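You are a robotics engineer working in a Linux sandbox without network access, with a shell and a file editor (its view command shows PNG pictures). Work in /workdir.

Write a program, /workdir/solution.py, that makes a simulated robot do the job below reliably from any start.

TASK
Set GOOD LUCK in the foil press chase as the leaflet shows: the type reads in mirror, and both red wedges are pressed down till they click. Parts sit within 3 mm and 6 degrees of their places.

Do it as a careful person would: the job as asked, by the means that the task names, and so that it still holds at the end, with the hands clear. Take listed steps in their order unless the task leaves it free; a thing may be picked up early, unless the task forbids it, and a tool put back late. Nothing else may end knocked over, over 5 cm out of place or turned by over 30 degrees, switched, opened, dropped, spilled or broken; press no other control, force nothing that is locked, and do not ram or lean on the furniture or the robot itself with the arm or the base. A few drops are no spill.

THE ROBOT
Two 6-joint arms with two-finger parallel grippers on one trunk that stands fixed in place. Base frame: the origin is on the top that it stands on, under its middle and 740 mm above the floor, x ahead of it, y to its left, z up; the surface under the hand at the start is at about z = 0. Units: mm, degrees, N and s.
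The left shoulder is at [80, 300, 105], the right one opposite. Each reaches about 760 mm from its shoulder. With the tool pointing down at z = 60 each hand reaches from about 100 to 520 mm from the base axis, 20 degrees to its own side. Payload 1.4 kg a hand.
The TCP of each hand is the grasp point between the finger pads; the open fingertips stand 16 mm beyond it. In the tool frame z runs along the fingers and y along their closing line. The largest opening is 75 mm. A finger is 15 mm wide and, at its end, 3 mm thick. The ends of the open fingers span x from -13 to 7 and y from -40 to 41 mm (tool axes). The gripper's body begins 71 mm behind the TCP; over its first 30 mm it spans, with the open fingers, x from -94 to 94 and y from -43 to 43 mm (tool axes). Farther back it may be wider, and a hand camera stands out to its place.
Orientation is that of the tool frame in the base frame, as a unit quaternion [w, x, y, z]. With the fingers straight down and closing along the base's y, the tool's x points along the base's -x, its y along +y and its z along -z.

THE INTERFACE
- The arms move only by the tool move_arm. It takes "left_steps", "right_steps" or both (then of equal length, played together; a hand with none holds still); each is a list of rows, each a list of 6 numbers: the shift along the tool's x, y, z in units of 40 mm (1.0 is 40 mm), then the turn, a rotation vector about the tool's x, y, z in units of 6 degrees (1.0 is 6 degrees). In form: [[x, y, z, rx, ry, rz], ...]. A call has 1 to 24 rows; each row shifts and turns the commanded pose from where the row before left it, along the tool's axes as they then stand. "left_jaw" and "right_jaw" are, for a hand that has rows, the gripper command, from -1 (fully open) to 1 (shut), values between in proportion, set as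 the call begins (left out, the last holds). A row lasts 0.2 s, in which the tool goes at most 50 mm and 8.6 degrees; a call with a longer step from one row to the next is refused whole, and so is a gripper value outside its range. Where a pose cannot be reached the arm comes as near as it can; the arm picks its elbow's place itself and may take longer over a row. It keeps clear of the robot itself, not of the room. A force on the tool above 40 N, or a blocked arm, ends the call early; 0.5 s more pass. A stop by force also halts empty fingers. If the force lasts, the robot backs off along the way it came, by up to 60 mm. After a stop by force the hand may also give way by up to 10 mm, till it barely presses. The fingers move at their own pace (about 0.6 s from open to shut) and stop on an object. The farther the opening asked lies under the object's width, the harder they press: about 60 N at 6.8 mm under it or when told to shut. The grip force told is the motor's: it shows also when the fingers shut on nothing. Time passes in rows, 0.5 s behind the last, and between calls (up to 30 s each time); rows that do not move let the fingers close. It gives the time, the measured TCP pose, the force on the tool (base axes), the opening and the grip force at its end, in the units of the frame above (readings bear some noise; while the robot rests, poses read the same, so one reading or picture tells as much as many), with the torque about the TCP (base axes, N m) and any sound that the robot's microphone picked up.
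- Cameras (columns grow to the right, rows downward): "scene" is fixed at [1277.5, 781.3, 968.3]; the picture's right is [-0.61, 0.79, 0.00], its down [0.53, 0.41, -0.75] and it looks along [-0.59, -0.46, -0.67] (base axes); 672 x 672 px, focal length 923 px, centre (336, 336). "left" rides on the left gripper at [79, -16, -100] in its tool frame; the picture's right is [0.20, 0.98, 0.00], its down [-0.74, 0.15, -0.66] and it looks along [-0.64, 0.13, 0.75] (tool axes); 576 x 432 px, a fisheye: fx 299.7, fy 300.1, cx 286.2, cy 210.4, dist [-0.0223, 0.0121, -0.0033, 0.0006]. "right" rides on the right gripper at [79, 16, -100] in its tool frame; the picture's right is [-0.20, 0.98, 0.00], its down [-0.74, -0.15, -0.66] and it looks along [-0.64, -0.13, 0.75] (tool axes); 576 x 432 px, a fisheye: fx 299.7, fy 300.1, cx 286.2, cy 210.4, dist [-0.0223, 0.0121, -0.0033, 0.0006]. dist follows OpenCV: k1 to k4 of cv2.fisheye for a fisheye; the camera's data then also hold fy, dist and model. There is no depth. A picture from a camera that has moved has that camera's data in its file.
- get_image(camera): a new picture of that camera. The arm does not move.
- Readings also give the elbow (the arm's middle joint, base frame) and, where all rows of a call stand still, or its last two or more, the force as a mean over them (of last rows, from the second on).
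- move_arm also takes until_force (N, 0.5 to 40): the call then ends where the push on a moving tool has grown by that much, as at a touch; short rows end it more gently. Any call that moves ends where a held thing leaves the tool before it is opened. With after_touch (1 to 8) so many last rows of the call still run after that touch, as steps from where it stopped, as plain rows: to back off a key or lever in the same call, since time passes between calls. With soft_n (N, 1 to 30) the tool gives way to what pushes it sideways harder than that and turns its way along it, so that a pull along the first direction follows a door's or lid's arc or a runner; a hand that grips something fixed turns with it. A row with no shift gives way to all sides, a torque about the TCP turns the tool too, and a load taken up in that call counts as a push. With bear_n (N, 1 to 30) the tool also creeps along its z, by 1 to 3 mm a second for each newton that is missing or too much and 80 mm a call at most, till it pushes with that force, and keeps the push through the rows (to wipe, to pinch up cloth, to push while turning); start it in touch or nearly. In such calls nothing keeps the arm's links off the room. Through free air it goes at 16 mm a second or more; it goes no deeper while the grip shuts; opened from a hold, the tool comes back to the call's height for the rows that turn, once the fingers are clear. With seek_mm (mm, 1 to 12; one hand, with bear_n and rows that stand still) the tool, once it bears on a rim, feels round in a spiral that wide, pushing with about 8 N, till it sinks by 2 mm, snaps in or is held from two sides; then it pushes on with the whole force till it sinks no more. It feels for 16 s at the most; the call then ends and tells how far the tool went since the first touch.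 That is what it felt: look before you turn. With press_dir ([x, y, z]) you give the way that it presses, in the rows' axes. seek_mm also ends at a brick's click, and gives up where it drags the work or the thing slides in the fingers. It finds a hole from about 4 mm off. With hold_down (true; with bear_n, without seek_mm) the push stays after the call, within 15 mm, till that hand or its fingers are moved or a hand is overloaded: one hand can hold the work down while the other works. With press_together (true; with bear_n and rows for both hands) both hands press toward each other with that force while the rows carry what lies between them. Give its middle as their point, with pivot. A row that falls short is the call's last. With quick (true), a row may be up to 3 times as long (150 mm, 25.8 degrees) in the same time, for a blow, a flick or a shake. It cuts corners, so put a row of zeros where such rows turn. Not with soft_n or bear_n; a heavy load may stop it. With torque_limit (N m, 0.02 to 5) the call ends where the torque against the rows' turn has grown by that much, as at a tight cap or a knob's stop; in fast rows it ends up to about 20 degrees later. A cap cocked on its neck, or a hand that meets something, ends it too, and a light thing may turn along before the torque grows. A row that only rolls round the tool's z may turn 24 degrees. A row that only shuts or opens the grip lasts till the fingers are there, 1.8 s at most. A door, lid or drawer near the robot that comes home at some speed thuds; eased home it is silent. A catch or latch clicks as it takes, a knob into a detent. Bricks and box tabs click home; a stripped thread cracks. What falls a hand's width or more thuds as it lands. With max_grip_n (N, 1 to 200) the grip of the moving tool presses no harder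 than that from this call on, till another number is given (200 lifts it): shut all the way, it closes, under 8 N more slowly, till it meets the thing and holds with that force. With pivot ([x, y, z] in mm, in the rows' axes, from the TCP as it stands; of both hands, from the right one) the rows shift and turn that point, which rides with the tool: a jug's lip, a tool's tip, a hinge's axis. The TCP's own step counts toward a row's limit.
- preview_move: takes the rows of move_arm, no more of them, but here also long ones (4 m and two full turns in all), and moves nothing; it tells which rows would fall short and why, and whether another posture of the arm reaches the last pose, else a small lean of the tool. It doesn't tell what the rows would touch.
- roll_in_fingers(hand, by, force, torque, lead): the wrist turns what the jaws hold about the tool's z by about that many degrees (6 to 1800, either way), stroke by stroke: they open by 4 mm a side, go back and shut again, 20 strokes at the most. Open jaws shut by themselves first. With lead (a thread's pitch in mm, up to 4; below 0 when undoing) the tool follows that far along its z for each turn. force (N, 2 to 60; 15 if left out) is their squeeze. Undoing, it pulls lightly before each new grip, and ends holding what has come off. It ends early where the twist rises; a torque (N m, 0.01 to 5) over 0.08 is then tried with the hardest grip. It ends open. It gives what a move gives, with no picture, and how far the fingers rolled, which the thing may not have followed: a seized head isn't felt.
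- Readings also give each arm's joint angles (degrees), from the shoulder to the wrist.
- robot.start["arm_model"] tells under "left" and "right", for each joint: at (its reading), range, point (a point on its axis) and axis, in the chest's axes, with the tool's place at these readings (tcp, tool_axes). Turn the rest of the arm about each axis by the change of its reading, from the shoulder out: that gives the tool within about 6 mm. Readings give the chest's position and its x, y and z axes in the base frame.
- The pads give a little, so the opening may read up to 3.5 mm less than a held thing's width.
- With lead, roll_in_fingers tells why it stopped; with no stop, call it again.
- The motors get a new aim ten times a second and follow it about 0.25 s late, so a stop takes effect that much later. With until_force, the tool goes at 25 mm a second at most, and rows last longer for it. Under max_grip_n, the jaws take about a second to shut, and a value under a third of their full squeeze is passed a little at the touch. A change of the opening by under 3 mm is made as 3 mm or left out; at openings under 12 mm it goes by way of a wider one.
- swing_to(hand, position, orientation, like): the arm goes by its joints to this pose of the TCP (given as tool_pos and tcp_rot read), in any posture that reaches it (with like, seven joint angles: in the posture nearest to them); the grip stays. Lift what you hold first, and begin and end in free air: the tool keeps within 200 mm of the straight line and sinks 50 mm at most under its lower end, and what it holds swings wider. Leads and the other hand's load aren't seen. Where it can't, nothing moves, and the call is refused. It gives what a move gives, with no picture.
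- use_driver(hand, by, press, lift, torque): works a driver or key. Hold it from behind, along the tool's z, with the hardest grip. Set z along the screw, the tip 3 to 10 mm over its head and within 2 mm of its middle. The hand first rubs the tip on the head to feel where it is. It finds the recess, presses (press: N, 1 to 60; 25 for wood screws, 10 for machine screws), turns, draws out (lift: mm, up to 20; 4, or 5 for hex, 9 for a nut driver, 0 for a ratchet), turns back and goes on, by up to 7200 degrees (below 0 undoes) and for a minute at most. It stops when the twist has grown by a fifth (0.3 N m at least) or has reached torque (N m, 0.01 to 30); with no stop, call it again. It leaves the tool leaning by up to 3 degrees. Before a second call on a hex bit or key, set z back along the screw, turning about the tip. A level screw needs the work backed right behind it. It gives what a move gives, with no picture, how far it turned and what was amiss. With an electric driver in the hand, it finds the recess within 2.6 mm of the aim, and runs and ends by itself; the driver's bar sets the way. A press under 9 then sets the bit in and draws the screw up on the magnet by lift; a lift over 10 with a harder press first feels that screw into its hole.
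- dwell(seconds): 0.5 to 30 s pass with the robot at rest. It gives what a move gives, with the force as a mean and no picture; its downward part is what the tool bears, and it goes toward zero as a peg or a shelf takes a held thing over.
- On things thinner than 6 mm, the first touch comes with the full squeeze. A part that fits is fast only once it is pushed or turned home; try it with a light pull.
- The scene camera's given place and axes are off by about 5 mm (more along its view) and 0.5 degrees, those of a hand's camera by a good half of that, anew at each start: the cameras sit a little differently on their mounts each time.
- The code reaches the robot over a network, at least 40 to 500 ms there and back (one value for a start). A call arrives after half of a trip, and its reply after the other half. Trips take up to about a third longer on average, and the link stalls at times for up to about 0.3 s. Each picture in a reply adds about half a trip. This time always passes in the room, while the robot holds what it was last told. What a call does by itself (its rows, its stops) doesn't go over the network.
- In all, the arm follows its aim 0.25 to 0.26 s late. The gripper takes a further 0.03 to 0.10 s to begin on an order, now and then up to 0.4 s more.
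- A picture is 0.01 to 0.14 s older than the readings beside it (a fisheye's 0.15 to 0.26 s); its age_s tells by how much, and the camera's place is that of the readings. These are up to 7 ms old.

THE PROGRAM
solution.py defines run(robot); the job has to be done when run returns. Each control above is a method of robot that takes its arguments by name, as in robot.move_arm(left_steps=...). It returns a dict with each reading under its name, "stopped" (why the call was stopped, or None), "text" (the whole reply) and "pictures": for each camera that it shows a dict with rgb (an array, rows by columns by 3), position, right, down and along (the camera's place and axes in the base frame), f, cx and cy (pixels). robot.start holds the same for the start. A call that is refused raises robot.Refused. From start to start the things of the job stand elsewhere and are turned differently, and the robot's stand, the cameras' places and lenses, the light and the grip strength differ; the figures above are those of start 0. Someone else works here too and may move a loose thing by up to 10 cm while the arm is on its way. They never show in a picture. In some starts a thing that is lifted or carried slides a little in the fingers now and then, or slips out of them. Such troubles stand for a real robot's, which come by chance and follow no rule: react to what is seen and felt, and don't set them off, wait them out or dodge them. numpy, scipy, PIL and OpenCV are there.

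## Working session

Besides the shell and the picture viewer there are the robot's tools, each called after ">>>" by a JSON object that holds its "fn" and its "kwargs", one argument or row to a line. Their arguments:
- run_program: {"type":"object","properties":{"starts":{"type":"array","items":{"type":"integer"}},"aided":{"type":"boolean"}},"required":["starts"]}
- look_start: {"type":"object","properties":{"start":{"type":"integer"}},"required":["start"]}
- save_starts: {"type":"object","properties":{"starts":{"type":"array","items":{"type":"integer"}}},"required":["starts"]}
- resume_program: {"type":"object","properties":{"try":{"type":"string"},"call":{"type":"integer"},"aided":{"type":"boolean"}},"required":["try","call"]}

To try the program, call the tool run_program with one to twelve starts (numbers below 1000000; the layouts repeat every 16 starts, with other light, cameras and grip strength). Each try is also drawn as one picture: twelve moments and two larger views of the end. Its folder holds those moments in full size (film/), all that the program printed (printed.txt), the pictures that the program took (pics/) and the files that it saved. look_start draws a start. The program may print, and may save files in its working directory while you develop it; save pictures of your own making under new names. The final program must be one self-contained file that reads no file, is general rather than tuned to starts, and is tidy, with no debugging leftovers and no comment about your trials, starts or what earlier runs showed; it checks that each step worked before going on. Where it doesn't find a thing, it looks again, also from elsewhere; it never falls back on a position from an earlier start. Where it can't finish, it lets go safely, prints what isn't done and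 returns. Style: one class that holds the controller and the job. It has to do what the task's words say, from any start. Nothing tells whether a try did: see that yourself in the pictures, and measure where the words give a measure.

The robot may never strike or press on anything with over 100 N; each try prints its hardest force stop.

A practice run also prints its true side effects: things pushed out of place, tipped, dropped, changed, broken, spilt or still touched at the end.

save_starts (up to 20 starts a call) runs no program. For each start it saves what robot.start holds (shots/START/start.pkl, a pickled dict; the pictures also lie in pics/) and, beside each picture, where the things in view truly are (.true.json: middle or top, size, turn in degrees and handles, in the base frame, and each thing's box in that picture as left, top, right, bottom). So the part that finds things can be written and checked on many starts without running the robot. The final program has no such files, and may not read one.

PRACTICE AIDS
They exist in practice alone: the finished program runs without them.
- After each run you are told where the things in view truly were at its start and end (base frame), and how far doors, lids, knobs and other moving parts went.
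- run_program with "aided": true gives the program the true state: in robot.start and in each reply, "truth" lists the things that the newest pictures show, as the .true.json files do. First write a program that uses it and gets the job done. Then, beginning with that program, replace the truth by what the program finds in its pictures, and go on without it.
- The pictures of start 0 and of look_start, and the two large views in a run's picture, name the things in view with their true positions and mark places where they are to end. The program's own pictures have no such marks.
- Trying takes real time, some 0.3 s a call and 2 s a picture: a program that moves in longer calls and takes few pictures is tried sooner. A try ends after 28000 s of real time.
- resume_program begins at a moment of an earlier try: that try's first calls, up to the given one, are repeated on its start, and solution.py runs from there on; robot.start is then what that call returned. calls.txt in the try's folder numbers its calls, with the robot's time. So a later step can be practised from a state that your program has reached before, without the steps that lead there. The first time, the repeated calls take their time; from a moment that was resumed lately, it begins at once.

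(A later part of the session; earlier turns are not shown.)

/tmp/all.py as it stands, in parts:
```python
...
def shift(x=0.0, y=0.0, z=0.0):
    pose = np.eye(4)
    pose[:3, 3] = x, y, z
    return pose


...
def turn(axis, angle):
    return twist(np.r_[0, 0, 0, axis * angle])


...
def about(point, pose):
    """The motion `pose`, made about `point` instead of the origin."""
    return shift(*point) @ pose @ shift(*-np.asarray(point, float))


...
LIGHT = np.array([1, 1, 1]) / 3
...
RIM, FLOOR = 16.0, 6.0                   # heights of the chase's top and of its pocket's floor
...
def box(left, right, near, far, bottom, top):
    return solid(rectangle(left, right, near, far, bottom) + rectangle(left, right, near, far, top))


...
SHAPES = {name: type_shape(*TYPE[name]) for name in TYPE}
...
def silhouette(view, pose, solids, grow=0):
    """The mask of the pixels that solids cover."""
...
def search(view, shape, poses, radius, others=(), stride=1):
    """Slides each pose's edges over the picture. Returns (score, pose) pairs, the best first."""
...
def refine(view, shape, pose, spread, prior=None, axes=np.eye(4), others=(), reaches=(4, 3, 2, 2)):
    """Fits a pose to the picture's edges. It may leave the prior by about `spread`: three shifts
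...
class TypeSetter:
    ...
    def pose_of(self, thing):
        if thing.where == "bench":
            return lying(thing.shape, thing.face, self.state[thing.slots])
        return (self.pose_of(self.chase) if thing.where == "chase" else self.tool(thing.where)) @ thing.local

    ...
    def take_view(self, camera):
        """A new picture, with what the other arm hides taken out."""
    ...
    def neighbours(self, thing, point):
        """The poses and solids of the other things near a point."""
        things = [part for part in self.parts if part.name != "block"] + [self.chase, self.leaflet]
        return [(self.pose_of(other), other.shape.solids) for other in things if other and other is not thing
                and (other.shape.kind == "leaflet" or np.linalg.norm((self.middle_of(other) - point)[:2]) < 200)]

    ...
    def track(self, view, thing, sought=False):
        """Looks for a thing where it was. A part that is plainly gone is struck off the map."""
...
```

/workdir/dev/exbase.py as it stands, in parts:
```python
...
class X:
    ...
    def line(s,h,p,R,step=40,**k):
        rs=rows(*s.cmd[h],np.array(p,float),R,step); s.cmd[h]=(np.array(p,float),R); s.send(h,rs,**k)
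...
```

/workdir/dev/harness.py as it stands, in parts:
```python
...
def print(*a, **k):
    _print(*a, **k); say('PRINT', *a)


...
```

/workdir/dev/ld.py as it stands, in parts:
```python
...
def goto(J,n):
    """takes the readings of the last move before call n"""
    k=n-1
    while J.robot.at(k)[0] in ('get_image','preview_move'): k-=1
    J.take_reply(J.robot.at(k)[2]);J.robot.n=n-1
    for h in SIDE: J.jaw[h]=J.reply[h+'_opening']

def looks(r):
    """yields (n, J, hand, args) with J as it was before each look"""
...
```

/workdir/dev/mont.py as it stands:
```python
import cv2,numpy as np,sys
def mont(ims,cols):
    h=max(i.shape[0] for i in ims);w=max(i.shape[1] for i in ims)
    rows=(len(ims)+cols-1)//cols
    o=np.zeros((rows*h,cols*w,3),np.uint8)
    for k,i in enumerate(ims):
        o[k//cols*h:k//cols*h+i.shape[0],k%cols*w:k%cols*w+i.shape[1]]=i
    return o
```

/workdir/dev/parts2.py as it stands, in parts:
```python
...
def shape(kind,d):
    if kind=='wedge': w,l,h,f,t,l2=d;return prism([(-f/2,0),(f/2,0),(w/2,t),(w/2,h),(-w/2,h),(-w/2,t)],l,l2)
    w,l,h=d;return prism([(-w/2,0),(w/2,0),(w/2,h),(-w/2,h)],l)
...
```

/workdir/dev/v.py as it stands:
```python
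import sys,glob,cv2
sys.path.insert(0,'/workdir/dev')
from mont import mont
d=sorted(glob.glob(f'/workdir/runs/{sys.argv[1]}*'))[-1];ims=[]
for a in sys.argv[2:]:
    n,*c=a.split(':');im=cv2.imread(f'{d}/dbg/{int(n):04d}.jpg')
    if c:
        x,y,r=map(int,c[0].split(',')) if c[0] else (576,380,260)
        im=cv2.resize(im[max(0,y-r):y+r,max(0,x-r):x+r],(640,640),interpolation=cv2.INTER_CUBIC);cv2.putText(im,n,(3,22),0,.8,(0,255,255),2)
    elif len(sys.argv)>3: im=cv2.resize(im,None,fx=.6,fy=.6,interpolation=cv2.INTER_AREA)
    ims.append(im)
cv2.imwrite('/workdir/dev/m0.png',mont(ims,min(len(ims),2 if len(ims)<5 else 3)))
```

```bash
cd /workdir && python dev/v.py 049_start173 54:576,420,400 65:576,400,400 90:576,400,400 114:576,400,400
```

```text
(no output)
```

View /workdir/dev/m0.png

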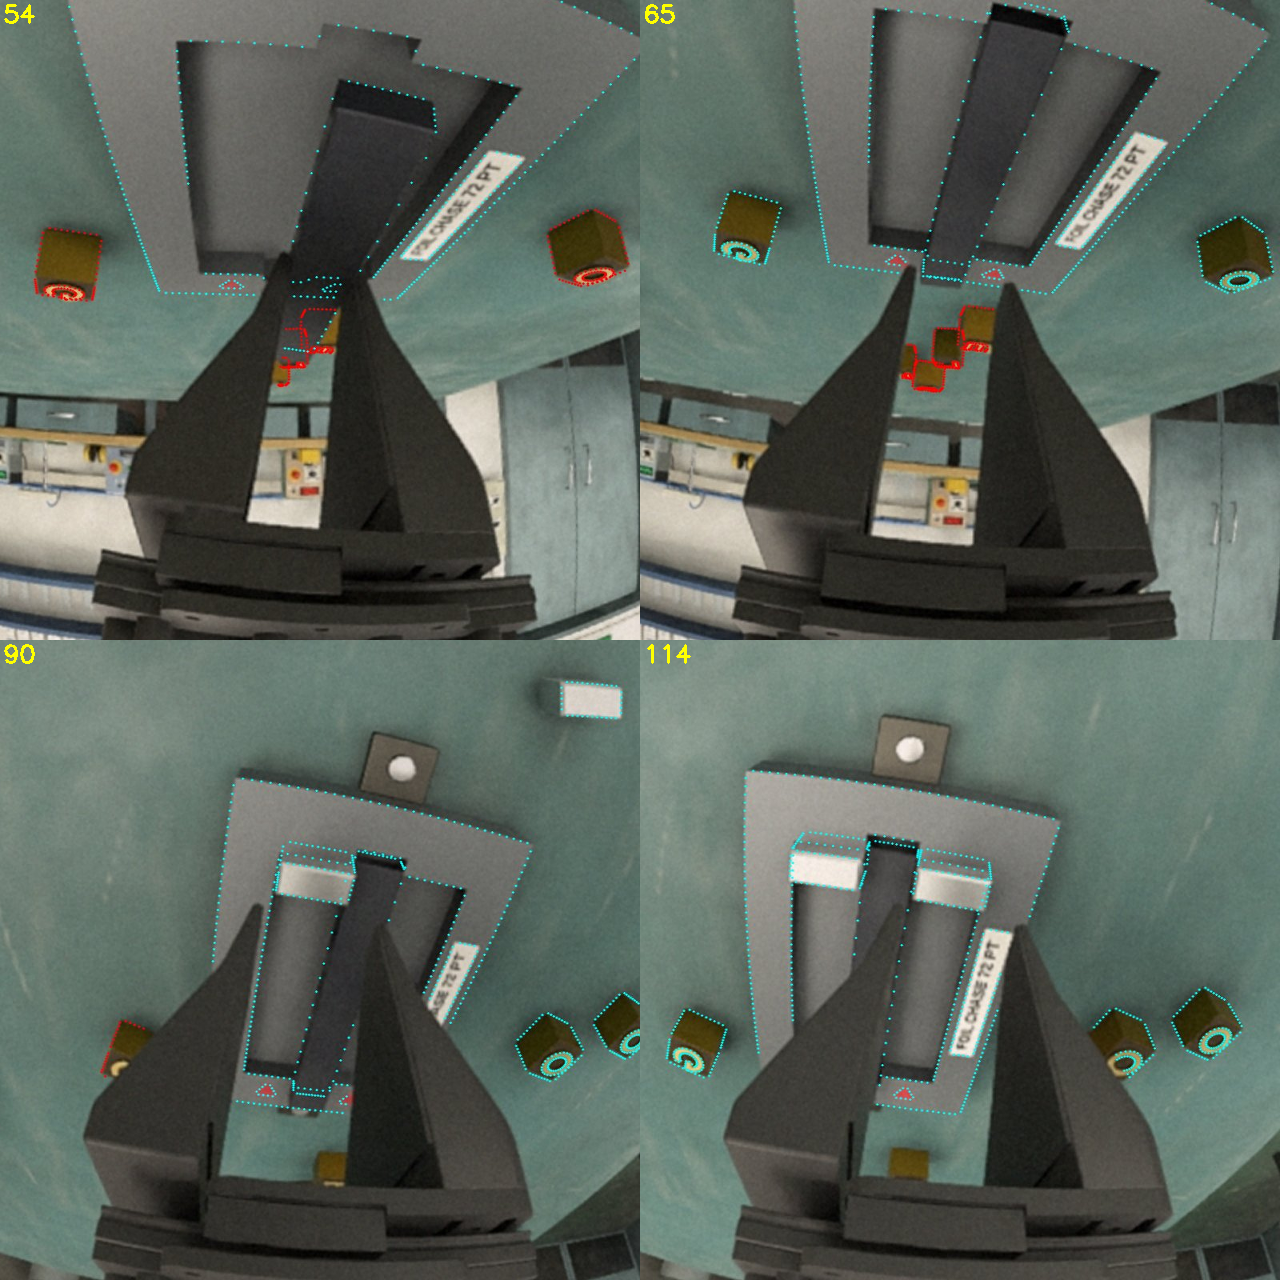

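```bash
cd /workdir && cat > dev/t_bar2.py <<'E'
import os
def propped(way,along):
    return shift(way*along,0,FLOOR)@about((-way*64.5,0,0),turn(Y,-way*4.5))
def test(J,v,bar):
    chase,pose=J.pose_of(J.chase),J.pose_of(bar);oth=J.neighbours(bar,pose[:3,3]);out=[]
    for hyp in ([shift(z=FLOOR)],[propped(1,a) for a in (0,2.5,5)],[propped(-1,a) for a in (0,2.5,5)]):
        best=(0,0,0)
        for h in hyp:
            f=refine(v,bar.shape,chase@h,(0.7,0.5,0.3,0.5,0.2,0.3),None,chase,oth,(2,2))
            if f:
                sc=max([s for s,_ in search(v,bar.shape,[f.pose],0,oth)],default=0);best=max(best,(sc+f.quality,sc,f.share))
        out.append(best)
    return out
res=[]
for d in sorted(glob.glob('/workdir/runs/04[0259]*')):
    r=os.path.basename(d)
    if not os.path.exists(d+'/log.pkl') or not os.path.exists(d+'/looks.pkl'): continue
    k=0;line=[]
    for n,J,hand,a in looks(r):
        bar=[p for p in J.parts if p.name=='bar' and p.seat is not None]
        if not bar or (a and not a[0]): continue
        goto(J,n);v=J.take_view(hand);J.track(v,J.chase)
        if J.chase.seen is not v: continue
        o=test(J,v,bar[0])
        if o[0][2]<.25: continue
        line.append(f'{n}:{o[0][0]:.2f}{max(o[1][0],o[2][0])-o[0][0]:+.2f}');k+=1
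        if k>=4: break
    print(r[:3]+r[9:],*line,flush=True)
E
time N=60 dev/py dev/t_bar2.py
```

```text
042156 52:0.91+0.19 62:1.38-0.11 77:1.48-0.19 106:1.41-0.11
045171 38:1.38-0.35 41:1.10-0.17 49:1.46-0.80 64:1.53-0.70
049163 82:1.53-0.40 93:1.56-0.52 107:1.55-0.61 120:1.45-0.22
049172 46:1.53-0.26 56:1.37-0.03 69:1.44-0.03 98:1.47-0.18
049173 65:1.35+0.12 90:1.27-0.05 93:0.49+0.53 114:0.71+0.47
049174 58:1.47-0.44 89:1.16+0.07 116:1.13-0.27 137:1.14-0.69
049175 52:1.01+0.03 57:1.39-0.67 79:1.25-0.10 103:0.97-0.00
049176 95:1.40-0.29 256:0.94-0.11 280:1.20-0.10 283:1.19+0.16
049177 49:1.56-0.41 52:1.10-0.67 61:1.53-0.23 73:1.59-0.16
049178 78:1.37-0.15 103:1.36-0.07 129:1.17-1.00 154:1.39-0.00
049179 71:1.45-0.36 82:1.53-0.63 95:1.55-0.79 107:1.26-0.10
049180 51:1.49-0.20 55:1.47-0.86 76:1.42-0.13 103:1.24-0.03
049182 62:1.34-0.11 90:1.64-0.69 102:1.64-0.86 119:0.94-0.50
049187 66:1.48-0.30 69:0.89+0.07 77:1.58-0.59 91:1.43-0.54
real	0m12.476s
user	0m11.668s
sys	0m0.587s
```

```bash
cd /workdir && cat > dev/t_bar3.py <<'E'
import os
def shares(view,seat,others):
    bar=SHAPES['bar'];light=view.image@LIGHT;clear=view.clear.copy()
    for pose,solids in view.blockers+others: clear&=1-silhouette(view,pose,solids,3)
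    inside=silhouette(view,seat@shift(z=9.9)@np.diag([1,.8,.01,1]),bar.solids)&clear>0
    if inside.sum()<50: return None
    dark=np.median(light[inside]);out=[]
    for way in (1,-1):
        up=silhouette(view,seat@about((-way*64.5,0,0),turn(Y,-way*4.5)),bar.solids)&clear&1-silhouette(view,seat,bar.solids,2)>0
        out.append((int(up.sum()),round(float(np.median(light[up])/dark),2) if up.any() else 0))
    return out
for d in sorted(glob.glob('/workdir/runs/04[0259]*')):
    r=os.path.basename(d)
    if not os.path.exists(d+'/log.pkl') or not os.path.exists(d+'/looks.pkl'): continue
    k=0;line=[]
    for n,J,hand,a in looks(r):
        bar=[p for p in J.parts if p.name=='bar' and p.seat is not None]
        if not bar or (a and not a[0]) or J.held[hand]: continue
        goto(J,n);v=J.take_view(hand);J.track(v,J.chase)
        if J.chase.seen is not v: continue
        oth=[(J.pose_of(p),p.shape.solids) for p in J.parts if p.where=='chase' and p is not bar[0]]
        o=shares(v,J.pose_of(J.chase)@bar[0].seat,oth)
        if not o: continue
        line.append(f'{n}:'+'/'.join(f'{x[1]}({x[0]})' for x in o));k+=1
        if k>=4: break
    print(r[:3]+r[9:],*line,flush=True)
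E
time N=60 dev/py dev/t_bar3.py
```

```text
042156 52:2.02(72)/1.67(214) 77:1.52(170)/0(0) 106:0(0)/1.34(6) 113:1.34(30)/1.4(215)
045171 38:1.74(205)/1.45(78) 41:1.56(4)/1.74(380) 64:1.66(361)/1.54(184) 81:1.31(101)/1.31(223)
049163 82:1.83(178)/1.51(52) 107:1.66(361)/1.49(98) 110:1.57(557)/1.55(27) 133:1.78(138)/0(0)
049172 46:2.08(148)/1.62(187) 50:0(0)/1.69(233) 69:1.36(146)/0(0) 98:0(0)/1.39(10)
049173 65:1.25(306)/1.17(337) 90:1.42(83)/1.19(175) 93:0(0)/0(0) 114:0(0)/1.55(1)
049174 58:1.59(167)/2.0(11) 64:1.34(236)/1.52(103) 89:0(0)/2.26(22) 116:1.95(1)/1.66(100)
049175 52:1.73(25)/1.39(162) 57:1.49(13)/1.48(44) 79:0(0)/0(0) 103:1.86(8)/1.69(55)
049176 95:1.29(53)/1.73(192) 125:1.41(118)/0(0) 127:1.48(73)/0(0) 162:1.31(341)/1.27(21)
049177 49:1.63(186)/1.87(5) 52:1.5(492)/1.53(542) 73:1.47(86)/0(0) 100:1.74(3)/1.7(192)
049178 78:1.43(194)/1.99(28) 84:1.3(25)/1.27(364) 103:0(0)/0(0) 129:1.56(249)/1.47(207)
049179 71:2.44(175)/1.24(30) 74:1.64(593)/1.57(34) 95:1.66(283)/1.43(206) 121:2.25(224)/0(0)
049180 51:1.78(194)/1.88(5) 55:1.63(472)/1.59(150) 76:0(0)/0(0) 103:1.91(4)/0(0)
049182 62:2.0(74)/1.47(210) 102:1.56(237)/1.59(131) 108:0(0)/1.54(191) 125:1.47(462)/1.49(570)
049187 66:2.0(191)/1.38(35) 69:0(0)/1.72(192) 91:1.66(369)/1.57(107) 110:1.29(111)/1.21(235)
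real	0m5.790s
user	0m5.724s
sys	0m0.276s
```

```bash
cd /workdir && python - <<'E'
s=open('dev/t_bar3.py').read()
s=s.replace("up=silhouette(view,seat@about((-way*64.5,0,0),turn(Y,-way*4.5)),bar.solids)&clear&1-silhouette(view,seat,bar.solids,2)>0",
"up=silhouette(view,seat,[box(way*45,way*65,-8,8,10,18.5)])&clear&1-silhouette(view,seat,bar.solids+[box(-58.3,58.3,-35,35,9,10)],1)>0")
open('dev/t_bar3.py','w').write(s)
E
N=60 dev/py dev/t_bar3.py
```

```text
042156 52:0(0)/1.67(224) 77:1.52(221)/0(0) 106:0(0)/0(0) 113:0(0)/1.84(2)
045171 38:1.74(209)/0(0) 41:0(0)/1.75(261) 64:1.69(255)/0(0) 81:0(0)/1.33(67)
049163 82:1.83(198)/0(0) 107:1.76(204)/0(0) 110:1.8(255)/0(0) 133:1.78(162)/0(0)
049172 46:2.35(12)/1.62(183) 50:0(0)/1.81(20) 69:1.37(175)/0(0) 98:0(0)/0(0)
049173 65:1.87(5)/1.15(271) 90:2.14(9)/1.18(167) 93:0(0)/0(0) 114:0(0)/0(0)
049174 58:1.59(179)/0(0) 64:1.7(32)/1.52(103) 89:0(0)/2.25(20) 116:0(0)/1.66(95)
049175 52:1.85(59)/1.37(190) 57:0(0)/1.56(50) 79:0(0)/0(0) 103:0(0)/1.7(62)
049176 95:1.98(4)/1.73(206) 125:1.83(2)/0(0) 127:1.82(2)/0(0) 162:1.89(22)/0(0)
049177 49:1.63(199)/0(0) 52:1.51(201)/1.7(52) 73:1.47(107)/0(0) 100:0(0)/1.7(173)
049178 78:1.43(201)/0(0) 84:0(0)/1.76(60) 103:0(0)/0(0) 129:1.68(21)/0(0)
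049179 71:2.45(180)/1.78(1) 74:1.99(264)/0(0) 95:2.07(122)/0(0) 121:2.26(249)/0(0)
049180 51:1.78(198)/0(0) 55:1.91(225)/0(0) 76:0(0)/0(0) 103:0(0)/1.81(1)
049182 62:0(0)/1.46(226) 102:1.56(98)/0(0) 108:0(0)/1.67(119) 125:1.68(46)/1.82(124)
049187 66:2.0(202)/0(0) 69:0(0)/1.72(176) 91:1.69(239)/0(0) 110:0(0)/1.24(71)
```

```bash
cd /workdir && ls src dev | head -100 && wc -l src/*.py && cat src/g_plan2.py
```

```text
dev:
W12.pkl
build.py
cam.py
dbg.py
ed.py
exbase.py
final_041.py
final_043.py
fing.py
fit0.py
g_plan2_rake.py
harness.py
ims.pkl
kdata.pkl
kfit.py
kfit2.py
kfit3.py
kin.py
ld.py
lib.py
m0.png
m1.png
m2.png
m3.png
mkck.py
mont.py
p3.py
parts.py
parts007.pkl
parts2.py
poses004.pkl
py
raw.py
selfc.py
selfc2.py
selfc3.py
show.py
side.py
src_ctx10a
src_ctx11a
src_ctx7a
src_ctx9a
src_ctx9b
sum.sh
t_a.py
t_b.py
t_bar.py
t_bar2.py
t_bar3.py
t_c.py
t_f.py
t_face.py
t_fall.py
t_far.py
t_fix.py
t_flip.py
t_hard.py
t_held.py
t_held2.py
t_k.py
t_k2.py
t_k3.py
t_k4.py
t_k5.py
t_k6.py
t_l.py
t_l2.py
t_leaf.py
t_look.py
t_nip.py
t_nip2.py
t_nip3.py
t_path.py
t_plan.py
t_rake.py
t_rake2.py
t_reach.py
t_reg.py
t_s.py
t_scene.py
t_sp.py
t_w.py
t_w2.py
t_w3.py
t_w4.py
t_way.py
t_way2.py
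t_way3.py
t_x.py
t_y.py
tr.sh
tune.py
tune2.py
v.py
watch.py
x1.py
x10.py
x11.py
x12.py
    93 src/a_geom.py
   166 src/b_arm.py
   376 src/c_shapes.py
   193 src/d_vision.py
   194 src/d_vision2.py
   319 src/e_state.py
   180 src/f_motion.py
   139 src/g_plan.py
   386 src/g_plan2.py
   174 src/h_job.py
  2220 total

    def choose(self, name, seat):
        """The part of this name that is easiest to set, or that lies in the way, and its next move if it has one."""
        parts = [part for part in self.loose(name) if part.where == "chase"] or self.loose(name)
        for skew in (0, 15, -15, 30, -30, 42, -42):
            for _ in range(6):
                moves = [(part, self.plan(part, seat, skew)) for part in parts]
                moves = [(part, move) for part, move in moves if move]
                if not moves:
                    break
                part, move = min(moves, key=lambda pair: pair[1].count)
                ends = self.grasp_pose(part, move), move.goal @ move.grasp
                if all(self.would_reach(move.hand, tool) for tool in ends):
                    return part, move
        return parts[0], None

    def grasp_pose(self, part, move):
        return skewed(self.pose_of(part) @ move.grasp, move.skew)

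    def can_work(self, hand, tool, opening, room, spare=0.0, least=2.0):
        """Whether a hand can come down to a pose, for its joints and for the room."""
        joints = joints_to_read(hand, np.array([tool, above(tool, LIFT)]), self.errors(hand))
        return (hand in self.outlook and leeway(joints).min() > least and not self.is_cut_off(hand, joints[0])
                and self.is_free(hand, tool, opening, room, spare))

    # ------------------------------------------------------------ handling

    def glide(self, hand, *poses, step=8.0, force=NONE):
        """Leads the tool along straight lines through true poses."""
        return self.send(hand, [self.read_as(hand, pose, force) for pose in poses], step)

    def settle(self, hand, pose):
        """Leads the tool to a pose in free air, anew while friction leaves it off. Tells whether it followed."""
        for _ in range(3):
            if gap(self.tool(hand), pose)[0] > 1.6:
                self.glide(hand, pose)
                if not self.arrived(hand):
                    return False
        return True

    def lead(self, part, *poses, **options):
        """Leads a held part through poses."""
        return self.glide(part.where, *[pose @ invert(part.local) for pose in poses], **options)

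    def rise(self, hand):
        self.glide(hand, above(self.tool(hand), LIFT))
        self.arrived(hand)

    def grip(self, part, move):
        """Shuts the fingers on a loose part. Tells whether they have it."""
        hand, opening = move.hand, move.width + GAPE + abs(move.skew) / 2
        planned = self.grasp_pose(part, move)

        def stayed():
            return self.knows(part) and max(gap(planned, self.grasp_pose(part, move))) < 10

        self.travel(hand, above(planned, LIFT), opening)
        if self.look(hand, True, part) is not part.seen and part.where == "chase":
            self.forget(part)
        if stayed() and part.name in TYPE and not part.face and not part.sure:
            self.inspect(part)
            return False
        if not (stayed() and self.can_work(hand, self.grasp_pose(part, move), opening, self.room(hand, part), -2.5, 0)):
            return False
        self.glide(hand, self.grasp_pose(part, move))
        if not self.arrived(hand):
            self.forbid(hand, planned)
            raise RuntimeError("the hand did not get down")
        for _ in range(3):
            self.look(hand, False, part)
            if not stayed() or gap(self.tool(hand), self.grasp_pose(part, move))[0] < 1.6:
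                break
            self.settle(hand, self.grasp_pose(part, move))
        if stayed():
            self.set_jaw(hand, 0)
        if not stayed() or not self.grips(hand, move.width):
            self.set_jaw(hand, opening)
            self.forget(part)
            self.rise(hand)
            return False
        miss = untwist(invert(self.tool(hand) @ shift(z=PAD)) @ self.grasp_pose(part, move) @ shift(z=PAD))
        part.grip = part.local = about(PAD * Z, twist(miss * [1, 0, 1, 0, 1, 0])) @ invert(move.grasp)
        part.where, part.width, self.held[hand] = hand, move.width, part
        return True

    def bring(self, part, pose):
        """Carries a held part to well above a pose, and looks."""
        self.travel(part.where, above(pose @ invert(part.local), LIFT))
        self.look(part.where)

    def release(self, part, gape):
        """Takes the push off a held part, and opens the fingers by the gape."""
        hand = part.where
        self.glide(hand, self.tool(hand))
        self.held[hand] = None
        self.set_jaw(hand, part.width + gape)

    def landing(self, part, rest, room, most):
        """Where to let go of a held part for it to come to this rest: tipped by a little, if the hand needs that."""
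        grasp = invert(part.local)
        axis = (rest @ grasp)[:3, 1]
        for angle in (0, 3, -3, 6, -6, 10, -10, 20, -20, 35, -35) if abs(axis[2]) < 0.4 else ():
            pose = tipped(part.shape, rest, axis, angle)
            if abs(angle) <= most and self.can_work(part.where, pose @ grasp, part.width + GAPE, room, -0.7, 1):
                return pose
        return None

    def set_down(self, part, rest, most=10):
        """Puts a held part on the bench."""
        hand = part.where
        pose = self.landing(part, rest, self.room(hand, parked=True), most)
        self.bring(part, rest if pose is None else pose)
        pose = self.landing(part, rest, self.room(hand), most)
        if pose is None:
            raise RuntimeError("no room to put it down")
        self.lead(part, shift(z=8) @ pose)
        self.lead(part, pose, step=4, force=-1.5 * Z)
        self.leave(part, 2 + gap(pose, rest)[1] / 4)

    def leave(self, part, doubt):
        """Lets go of a part that stands on the bench, and looks where it is. A letter that had toppled is read anew."""
        hand, landed, toppled = part.where, self.pose_of(part), part.name in TYPE and part.face
        self.release(part, GAPE)
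        self.lay(part, landed, doubt)
        self.rise(hand)
        if toppled:
            self.forget(part)
        self.look(hand, True, None if toppled else part)

    def put_aside(self, part):
        """Puts a held part down wherever its hand can, upright if it can."""
        hand, room, spots = part.where, self.room(part.where, parked=True), self.free_spots(part)
        now = self.pose_of(part)
        for faces, most in (([0], 6), ([part.face, place_of(part.shape, now)[0]], 10), (range(len(FACES)), 35)):
            rests = [lying(part.shape, face, np.r_[spot[:2], yaw]) for face in faces for spot in spots
                     for yaw in range(0, 360, 30)]
            for rest in sorted(rests, key=lambda rest: sum(gap(now, rest))):
                pose = self.landing(part, rest, room, most)
                if pose is not None and self.would_reach(hand, pose @ invert(part.local)):
                    return self.set_down(part, rest, most + 5)
        raise RuntimeError(f"no place for the {part.name}")

    # ------------------------------------------------------------ drawing a part in

    def free_strokes(self, part, way, bends):
        """The strokes, this way or bent off it, in which a part can be drawn along without meeting a thing."""
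        room = self.room("left", part, parked=True)
        room.planes = room.planes[1:]
        alongs = (-55, 0, 55) if part.name == "bar" else (0,)
        points = carry(self.pose_of(part), [part.shape.middle + along * X for along in alongs])
        strokes = [carry(turn(Z, bend), way) for bend in bends]
        return [stroke for stroke in strokes if clearance(np.array(
            [np.r_[(point + share * stroke)[:2], 5, 17] for point in points for share in (0.3, 0.65, 1)]), room) > 0]

    def first_stroke(self, hand, tool, opening, room, strokes):
        """The first of the strokes that a hand can make from a pose, or None."""
        for stroke in strokes if self.can_work(hand, tool, opening, room, 0, 1.5) else ():
            if (all(self.can_work(hand, shift(*share * stroke) @ tool, opening, room) for share in (0.5, 1))
                    and self.would_reach(hand, tool)):
                return stroke
        return None

    def plan_nip(self, part, hand):
        """A slight hold on a part and a stroke towards the chase, or None."""
        pose, room = self.pose_of(part), self.room(hand, part, parked=True)
        inward = unit((self.middle_of(self.chase) - self.middle_of(part)) * [1, 1, 0])
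        strokes = self.free_strokes(part, DRAG * inward, (0, 25, -25, 50, -50, 85, -85))
        draws = self.random.uniform(-1, 1, (12000, 7))
        for spread in (0.2, 0.1, 0.05, 0.03, 0.02, 0.02):
            nips = make_nips(part.shape, part.face, draws)
            tools = skewed(pose @ nips.poses, nips.skews)
            spare = leeway(joints_to_read(hand, np.array([tools, above(tools, LIFT)]), self.errors(hand))).min(0)
            faults = nips.faults + (1.6 - spare).clip(0)
            if sum(faults == 0) > 1000:
                break
            best = draws[np.argsort(faults, kind="stable")[:300]]
            draws = self.random.normal(np.tile(best, (40, 1)), spread).clip(-1, 1)
        costs = nips.costs + (10 - spare).clip(0) / 4
        for index in sorted(np.nonzero(faults == 0)[0][:1500], key=costs.__getitem__):
            width, skew = nips.widths[index], nips.skews[index]
            stroke = self.first_stroke(hand, tools[index], width + GAPE + abs(skew) / 2, room, strokes)
            if stroke is not None:
                return Record(hand=hand, grasp=nips.poses[index], width=width, skew=skew, stroke=stroke)
        return None

    def nip(self, part, move):
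        """Draws a part along between the fingertips."""
        if self.grip(part, move):
            self.glide(move.hand, shift(*move.stroke + Z) @ self.tool(move.hand))
            self.leave(part, 5)
        else:
            self.misses += 1

    def plan_rake(self, part, hand):
        """A pose that hooks the shut fingertips over a part's far edge and a stroke towards the arm, or None."""
        middle, room = self.middle_of(part), self.room(hand, part, parked=True)
        outward = unit((middle - ROOT[hand]) * [1, 1, 0])
        far = min(18, max((carry(self.pose_of(part), part.shape.solids[0].corners) - middle) @ outward))
        strokes = self.free_strokes(part, -RAKE * outward, (0, 20, -20))
        for beyond, lean, roll, yaw in product((6, 3), range(45, 71, 5), (90, -90), (0, 20, -20)):
            tips = shift(*middle[:2], 2 * middle[2] - 1) @ turn(Z, heading(outward)) @ shift(far + beyond)
            tool = tips @ turn(Z, yaw) @ turn(Y, -lean) @ turn(Z, roll) @ DOWN @ shift(0, -3 * np.sign(roll), -TIP)
            stroke = self.first_stroke(hand, tool, 0, room, strokes)
            if stroke is not None:
                return Record(hand=hand, tool=tool, stroke=stroke)
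        return None

    def rake(self, part, move):
        """Draws a part along under the hooked fingertips, till they slide off it. It is then sought afresh."""
        hand, planned = move.hand, self.middle_of(part)
        self.travel(hand, above(move.tool, LIFT), 0)
        self.look(hand, True, part)
        moved = self.middle_of(part) - planned
        if not self.knows(part) or np.linalg.norm(moved) > 10:
            return
        self.settle(hand, shift(*moved + 9 * Z) @ move.tool)
        for share in np.linspace(0, 1, 5):
            tool = shift(*moved + share * move.stroke) @ move.tool
            if self.glide(hand, tool, step=4, force=-4 * Z) or self.tool(hand)[2, 3] < tool[2, 3] - 9:
                self.misses += 1
                break
        self.lay(part, shift(*share * move.stroke) @ self.pose_of(part))
        self.forget(part)
        self.glide(hand, shift(z=9) @ tool)
        self.rise(hand)

    def drag(self, part):
        """Draws a part that no hand can take up to where one can; each miss changes the means that is tried first."""
        means = [(self.plan_nip, self.nip), (self.plan_rake, self.rake)][::(-1) ** self.misses]
        hands = sorted(SIDE, key=lambda hand: np.linalg.norm(self.middle_of(part) - ROOT[hand]))
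        for (plan, act), hand in product(means, hands):
            move = plan(part, hand)
            if move:
                return act(part, move)
        self.dead_ends = {hand: [] for hand in SIDE}
        self.forget(part)
        raise RuntimeError("it is out of reach")

    # ------------------------------------------------------------ in the chase

    def facing(self, part, pose):
        """Half a turn for a part that serves either way round and points against the chase's x."""
        return turn(Z, 180 * (part.name in TWO_WAY and pose[:3, 0] @ self.pose_of(self.chase)[:3, 0] < 0))

    def offset(self, part, seat):
        """How far a part is from its seat, in the chase's axes."""
        pose = self.pose_of(part)
        return untwist(invert(self.pose_of(self.chase) @ seat) @ pose @ self.facing(part, pose))

    def row_end(self, seat):
        """How far the row of a seat is filled."""
        return min([part.local[0, 3] - part.shape.size[0] / 2 for part in self.parts
                    if part.seat is not None and part.seat[1, 3] == seat[1, 3]], default=POCKET[0])

    def stages(self, part, seat, attempt):
        """A part's way into its seat: the stages that get it between the walls, and those that get it home.

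        Each is an offset from the seat (along the row, outwards, up), a roll, pitch and yaw, and a push.
        The part goes in tilted, low edge first, and that edge is led against the wall before it comes level."""
        depth = RIM - FLOOR
        if part.name == "bar":
            inside, low = -3.0 - attempt, depth - 5 - 2 * attempt
            return [(stage, (0, 0, 0)) for stage in (
                (inside, inside, depth + 3, 8, 3.5, 0), (inside, inside, low + 0.5, 8, 3.5, 0),
                (5, 5, low, 8, 3.5, 0), (4, 1.5, low, 8, 0, 1.2), (3, 3, low - 1, 8, 0, -1.2),
                (0, 0, low - 2, 0, 0, 0), (0, 0, -4 - attempt, 0, 0, 0))], []
        touch, inside = self.row_end(seat) - seat[0, 3] - part.shape.size[0] / 2, -4.0 - attempt / 2
        x = (0.3, -1.2, 1.8)[attempt] if part.name == "wedge" else min(touch, 0) - 4.5 - attempt
        entry = [((x, inside, depth + 4.5, 7, 0, 0), (0, 0, 0)), ((x, inside, depth - 1.5, 7, 0, 0), (0, 0, -2)),
                 ((x, 0.5, depth - 2, 7, 0, 0), (0, 3 + attempt / 2, -2)), ((x, 0, depth - 6, 4, 0, 0), (0, 1, -2.5)),
                 ((x, 0, 0, 0, 0, 0), (0, 0, -2))]
        if part.name == "wedge":
            beside = ((x - 2, inside, depth + 4.5, 7, 0, 0), (0, 0, 0))
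            return [beside] + entry + [((0.3, 0, 0, 0, 0, 0), (0, 0, -5))], []
        return entry, [((0, 0, 0, 0, 0, 0), (3, 0, -0.5)), ((0, 0, 0, 0, 0, 0), (1, 0, -1.5))]

    def enter(self, part, seat, attempt):
        """Leads a held part from above into its seat. Tells whether it got there."""
        hand, side, way = part.where, np.sign(seat[1, 3]) or 1, self.facing(part, self.pose_of(part))
        pivot = np.array([1, side, 0]) * part.shape.size / 2 * (part.name == "bar")
        entry, home = self.stages(part, seat, attempt)

        def pose_at(x, y, z, roll, pitch, yaw):
            tilt = turn(Z, side * yaw) @ turn(Y, pitch) @ turn(X, -side * roll)
            return self.pose_of(self.chase) @ seat @ shift(x, side * y, z) @ about(pivot, tilt) @ way

        def go_through(stages):
            for stage, (along, outwards, up) in stages:
                force = self.pose_of(self.chase)[:3, :3] @ (along, side * outwards, up)
                self.lead(part, pose_at(*stage), step=2.5, force=force)

        self.lead(part, shift(z=13) @ pose_at(*entry[0][0]), pose_at(*entry[0][0]))
        self.arrived(hand)
        self.look(hand, False)
        self.settle(hand, pose_at(*entry[0][0]) @ invert(part.local))
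        go_through(entry[1:])
        _, across, up = self.offset(part, seat)[:3]
        if up > (4.5 if part.name == "wedge" else 3.5) or abs(across) > 3:
            return False
        go_through(home)
        if part.name == "wedge":
            self.press(hand, self.tool(hand))
        return True

    def press(self, hand, pose):
        """Bears down with the tool at a pose, harder and harder, till a click is heard. Then it eases off."""
        clicks = self.clicks
        for force in range(6, PRESS + 10, 3):
            stopped = self.glide(hand, pose, step=4, force=-force * Z)
            strayed = np.linalg.norm((self.tool(hand) - pose)[:3, 3] / (12, 12, 25)) > 1
            if stopped or strayed or self.clicks > clicks or self.reply[hand + "_wrist_force"][2] > PRESS:
                break
        self.glide(hand, shift(z=0 if self.clicks > clicks else 3) @ self.tool(hand), step=6)

    def is_seated(self, part, seat):
        along, across, up, *turns = np.abs(self.offset(part, seat))
        return (along < 7 and across < 2.5 and up < (6.5 if part.name == "wedge" else 5)
                and max(turns) < (12 if part.name == "spacer" else 8))

    def verify(self, parts, pictures):
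        """Looks at set parts till each has shown in its seat, and tells whether all did.

        One that shows only out of its seat is loose again; one that doesn't show at all is lost."""
        shown = set()

        def all_sit():
            for part in parts:
                if part.seen and not self.is_seated(part, part.seat):
                    shown.add(id(part))
                    part.seen = None
            return all(part.seen for part in parts)

        self.survey(all_sit, np.mean([self.middle_of(part) for part in parts], axis=0), 45, pictures)
        for part in parts:
            if not part.seen:
                part.seat = None
                if id(part) not in shown:
                    self.forget(part)
        return all(part.seen for part in parts)

    def insert(self, part, seat, goal):
        """Sets a held part into the chase, and looks whether it sits, unless a click has told so."""
        hand, clicks = part.where, self.clicks
        self.bring(part, goal)
        over = overhang(part.shape, invert(part.local), self.facing(part, goal)[0, 0])
        if (not self.can_work(hand, goal @ invert(part.local), part.width + RELEASE, self.room(hand), -3.5, 0)
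                or over > {"wedge": 0.8, "type": 3.5}.get(part.shape.kind, np.inf)):
            raise RuntimeError("it is held awry")
        for attempt in range(3):
            if self.enter(part, seat, attempt):
                break
            self.rise(hand)
            self.look(hand)
        else:
            raise RuntimeError("it would not go in")
        local = invert(self.pose_of(self.chase)) @ self.pose_of(part)
        self.release(part, RELEASE)
        part.where, part.local, part.face, part.seat, part.seen = "chase", local, 0, seat, None
        self.rise(hand)
        self.look(hand)
        if self.clicks == clicks and not self.verify([part], 4):
            raise RuntimeError("it was not seen in its seat")

    def lock(self, wedge, attempt):
        """Presses a wedge that has not clicked yet on its middle, with one edge of the shut fingertips."""
        room = {hand: self.room(hand, wedge, parked=True) for hand in SIDE}

        def pose_at(yaw, lean):
            top = wedge.seat @ shift(-0.5, (0, 2.5, -2.5)[attempt], wedge.shape.size[2] + 2)
            edge_of_tips = shift(-6 if lean < 0 else 7.5, 0, -TIP)
            return self.pose_of(self.chase) @ top @ turn(Z, yaw) @ turn(Y, lean) @ DOWN @ edge_of_tips

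        for least, lean, hand, yaw in product((12, 4), (-20, -30, 20), (self.working, OTHER[self.working]),
                                              (90, -90, 135, -135, 180, 45, -45, 0)):
            tool = pose_at(yaw, lean)
            if self.can_work(hand, tool, 0, room[hand], least=least) and self.would_reach(hand, tool):
                break
        else:
            raise RuntimeError("no hand can press it")
        self.travel(hand, above(pose_at(yaw, lean), 25), 0)
        for height in (10, 4):
            self.look(hand, False)
            self.settle(hand, shift(z=height) @ pose_at(yaw, lean))
        self.glide(hand, pose_at(yaw, lean), step=2.5, force=-3 * Z)
        self.press(hand, self.tool(hand))
        self.rise(hand)
```

```bash
cd /workdir && cat src/h_job.py
```

```text
    # ------------------------------------------------------------ the job

    def find_fixtures(self):
        """Finds the chase and the leaflet's stand; the arms draw back if they hide one of them."""
        for hand in SIDE:
            self.find_fingers(self.take_view(hand))
        for swing, roll in ((-12, 40), (-30, 75), (15, 0), (None, None)):
            for camera in ["scene", *self.outlook]:
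                missing = [shape for shape in (CHASE, LEAFLET) if not getattr(self, shape.kind)]
                view = missing and self.take_view(camera)
                for shape in missing:
                    fit = find_fixture(view, shape)
                    if fit:
                        setattr(self, shape.kind, self.new_thing(shape.kind, shape, fit.pose))
                        self.note(view, getattr(self, shape.kind), fit)
            if self.chase and self.leaflet and len(self.outlook) == 2 or swing is None:
                break
            for hand, side in SIDE.items():
                with suppress(LookupError):
                    self.drive(hand, aimed(hand, swing, *PARKED[1:], roll=-side * roll))
                if hand not in self.outlook:
                    self.find_fingers(self.take_view(hand))
        if not (self.chase and self.outlook):
            raise RuntimeError("the chase was not found")

    def loose(self, name):
        return [part for part in self.parts if part.name == name and part.seat is None]

    def has_all(self, names=NAMES):
        return all(sum(part.name == name for part in self.parts) >= NAMES.count(name) for name in names)

    def find(self, name):
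        """Makes sure that a loose part of this name is on the map. One that was lost is first sought where it was."""
        if name in self.last_seen:
            self.survey(lambda: self.has_all([name]), self.last_seen.pop(name), 70, 8, name)
        if not self.survey(lambda: self.loose(name), self.middle_of(self.chase), 300, 30, name):
            raise RuntimeError("it was not found")
        for part in self.loose(name):
            if name in TYPE and part.face:
                self.inspect(part)

    def inspect(self, part):
        """Looks at a block from all round, till its letter has been read from close by or in three pictures.

        A toppled one that shows no letter is turned over as it lies."""
        def is_read():
            if self.knows(part) and part.seen and (part.face or part.where == "chase"):
                fit = read_side(part.seen, part.name, self.pose_of(part), part.where == "bench",
                                self.neighbours(part, self.middle_of(part)))
                if fit:
                    self.add_part(part.seen, part.name, fit, [part]).sure = True
            return not self.knows(part) or part.sure and not part.face

        facing, sightings = place_of(part.shape, self.pose_of(part))[1][2], 0
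        for angle in (0, 180, 90, 270):
            before = part.seen
            self.survey(is_read, self.middle_of(part), 25, 1, side=turn(Z, facing + angle)[:3, 0])
            sightings += part.seen is not before
        part.sure |= sightings > 2
        if not part.face and not is_read():
            self.forget(part)

    def recover(self):
        """Gets the working hand clear and empty."""
        hand = self.working
        if hand and self.tool(hand)[2, 3] < 50:
            self.rise(hand)
        if hand and self.held[hand]:
            self.put_aside(self.held[hand])

    def advance(self, name, seat):
        """Makes one move that brings a part of this name towards its seat."""
        known = self.loose(name)
        self.find(name)
        for part in self.loose(name):
            if all(part is not other for other in known) and self.is_seated(part, seat):
                part.seat = seat
                return
        if not self.loose(name):
            return
        part, move = self.choose(name, seat)
        if not move and part.where == "chase":
            self.forget(part)
            raise RuntimeError("it lies in the chase where no hand can take it")
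        if not move:
            self.drag(part)
        elif self.grip(part, move):
            self.misses = 0
            self.rise(move.hand)
            if move.seats:
                self.insert(part, seat, move.goal)
            else:
                self.set_down(part, move.goal)
        else:
            self.misses += 1

    def part_in(self, seat):
        return next((part for part in self.parts if np.array_equal(part.seat, seat)), None)

    def is_set(self, seat):
        part = self.part_in(seat)
        return bool(part) and (part.name != "wedge" or part.clicked)

    def set_part(self, name, seat):
        """Fills a seat, move by move, and starts afresh after a trouble. A wedge has to click, too."""
        clicks, presses, troubles = self.clicks, 0, []
        for _ in range(36):
            part = self.part_in(seat)
            if part and self.clicks > clicks:
                part.clicked = True
            if self.is_set(seat):
                return
            try:
                if troubles:
                    self.recover()
                if part:
                    presses += 1
                    self.lock(part, (presses - 1) % 3)
                    if presses % 3 == 0 and self.clicks == clicks:
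                        part.seat = None
                        raise RuntimeError("it did not click")
                else:
                    self.advance(name, seat)
            except self.mishaps as trouble:
                print(f"Trouble with the {name}: {trouble}.")
                self.misses += 1
                troubles.append(str(trouble))
                if troubles.count(troubles[-1]) > 5:
                    break
        raise RuntimeError(f"the {name}: " + (", ".join(dict.fromkeys(troubles)) or "it did not get into its seat"))

    def check(self):
        """Looks at the letters and wedges that are set, and tells whether all are still in their seats."""
        parts = [part for part in self.parts if part.seat is not None and part.shape.kind in ("type", "wedge")]
        for part in parts:
            part.seen = None
        return self.verify(parts, 8)

    def let_go(self):
        """Leaves both hands empty and clear of the work."""
        for act in (self.recover, lambda: self.park("left"), lambda: self.park("right")):
            try:
                act()
            except self.mishaps as trouble:
                print("While drawing back:", trouble)

    def set_type(self):
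        """Sets the bar, the spacers and the letters, and sets anew what has been disturbed meanwhile."""
        for _ in range(3):
            for name, seat in SEATS[:-2]:
                self.set_part(name, seat)
            if self.check():
                return
        raise RuntimeError("the type does not stay in its seats")

    def do_job(self):
        try:
            self.find_fixtures()
            self.survey(self.has_all, self.middle_of(self.chase))
            self.set_type()
            for name, seat in SEATS[-2:]:
                self.set_part(name, seat)
            self.check()
        except self.mishaps as trouble:
            print("Stopped:", trouble)
        finally:
            self.let_go()
        undone = [name for name, seat in SEATS if not self.is_set(seat)]
        print("Not done: " + ", ".join(undone) if undone else "GOOD LUCK is set, and both wedges have clicked.")


def run(robot):
    TypeSetter(robot).do_job()
```

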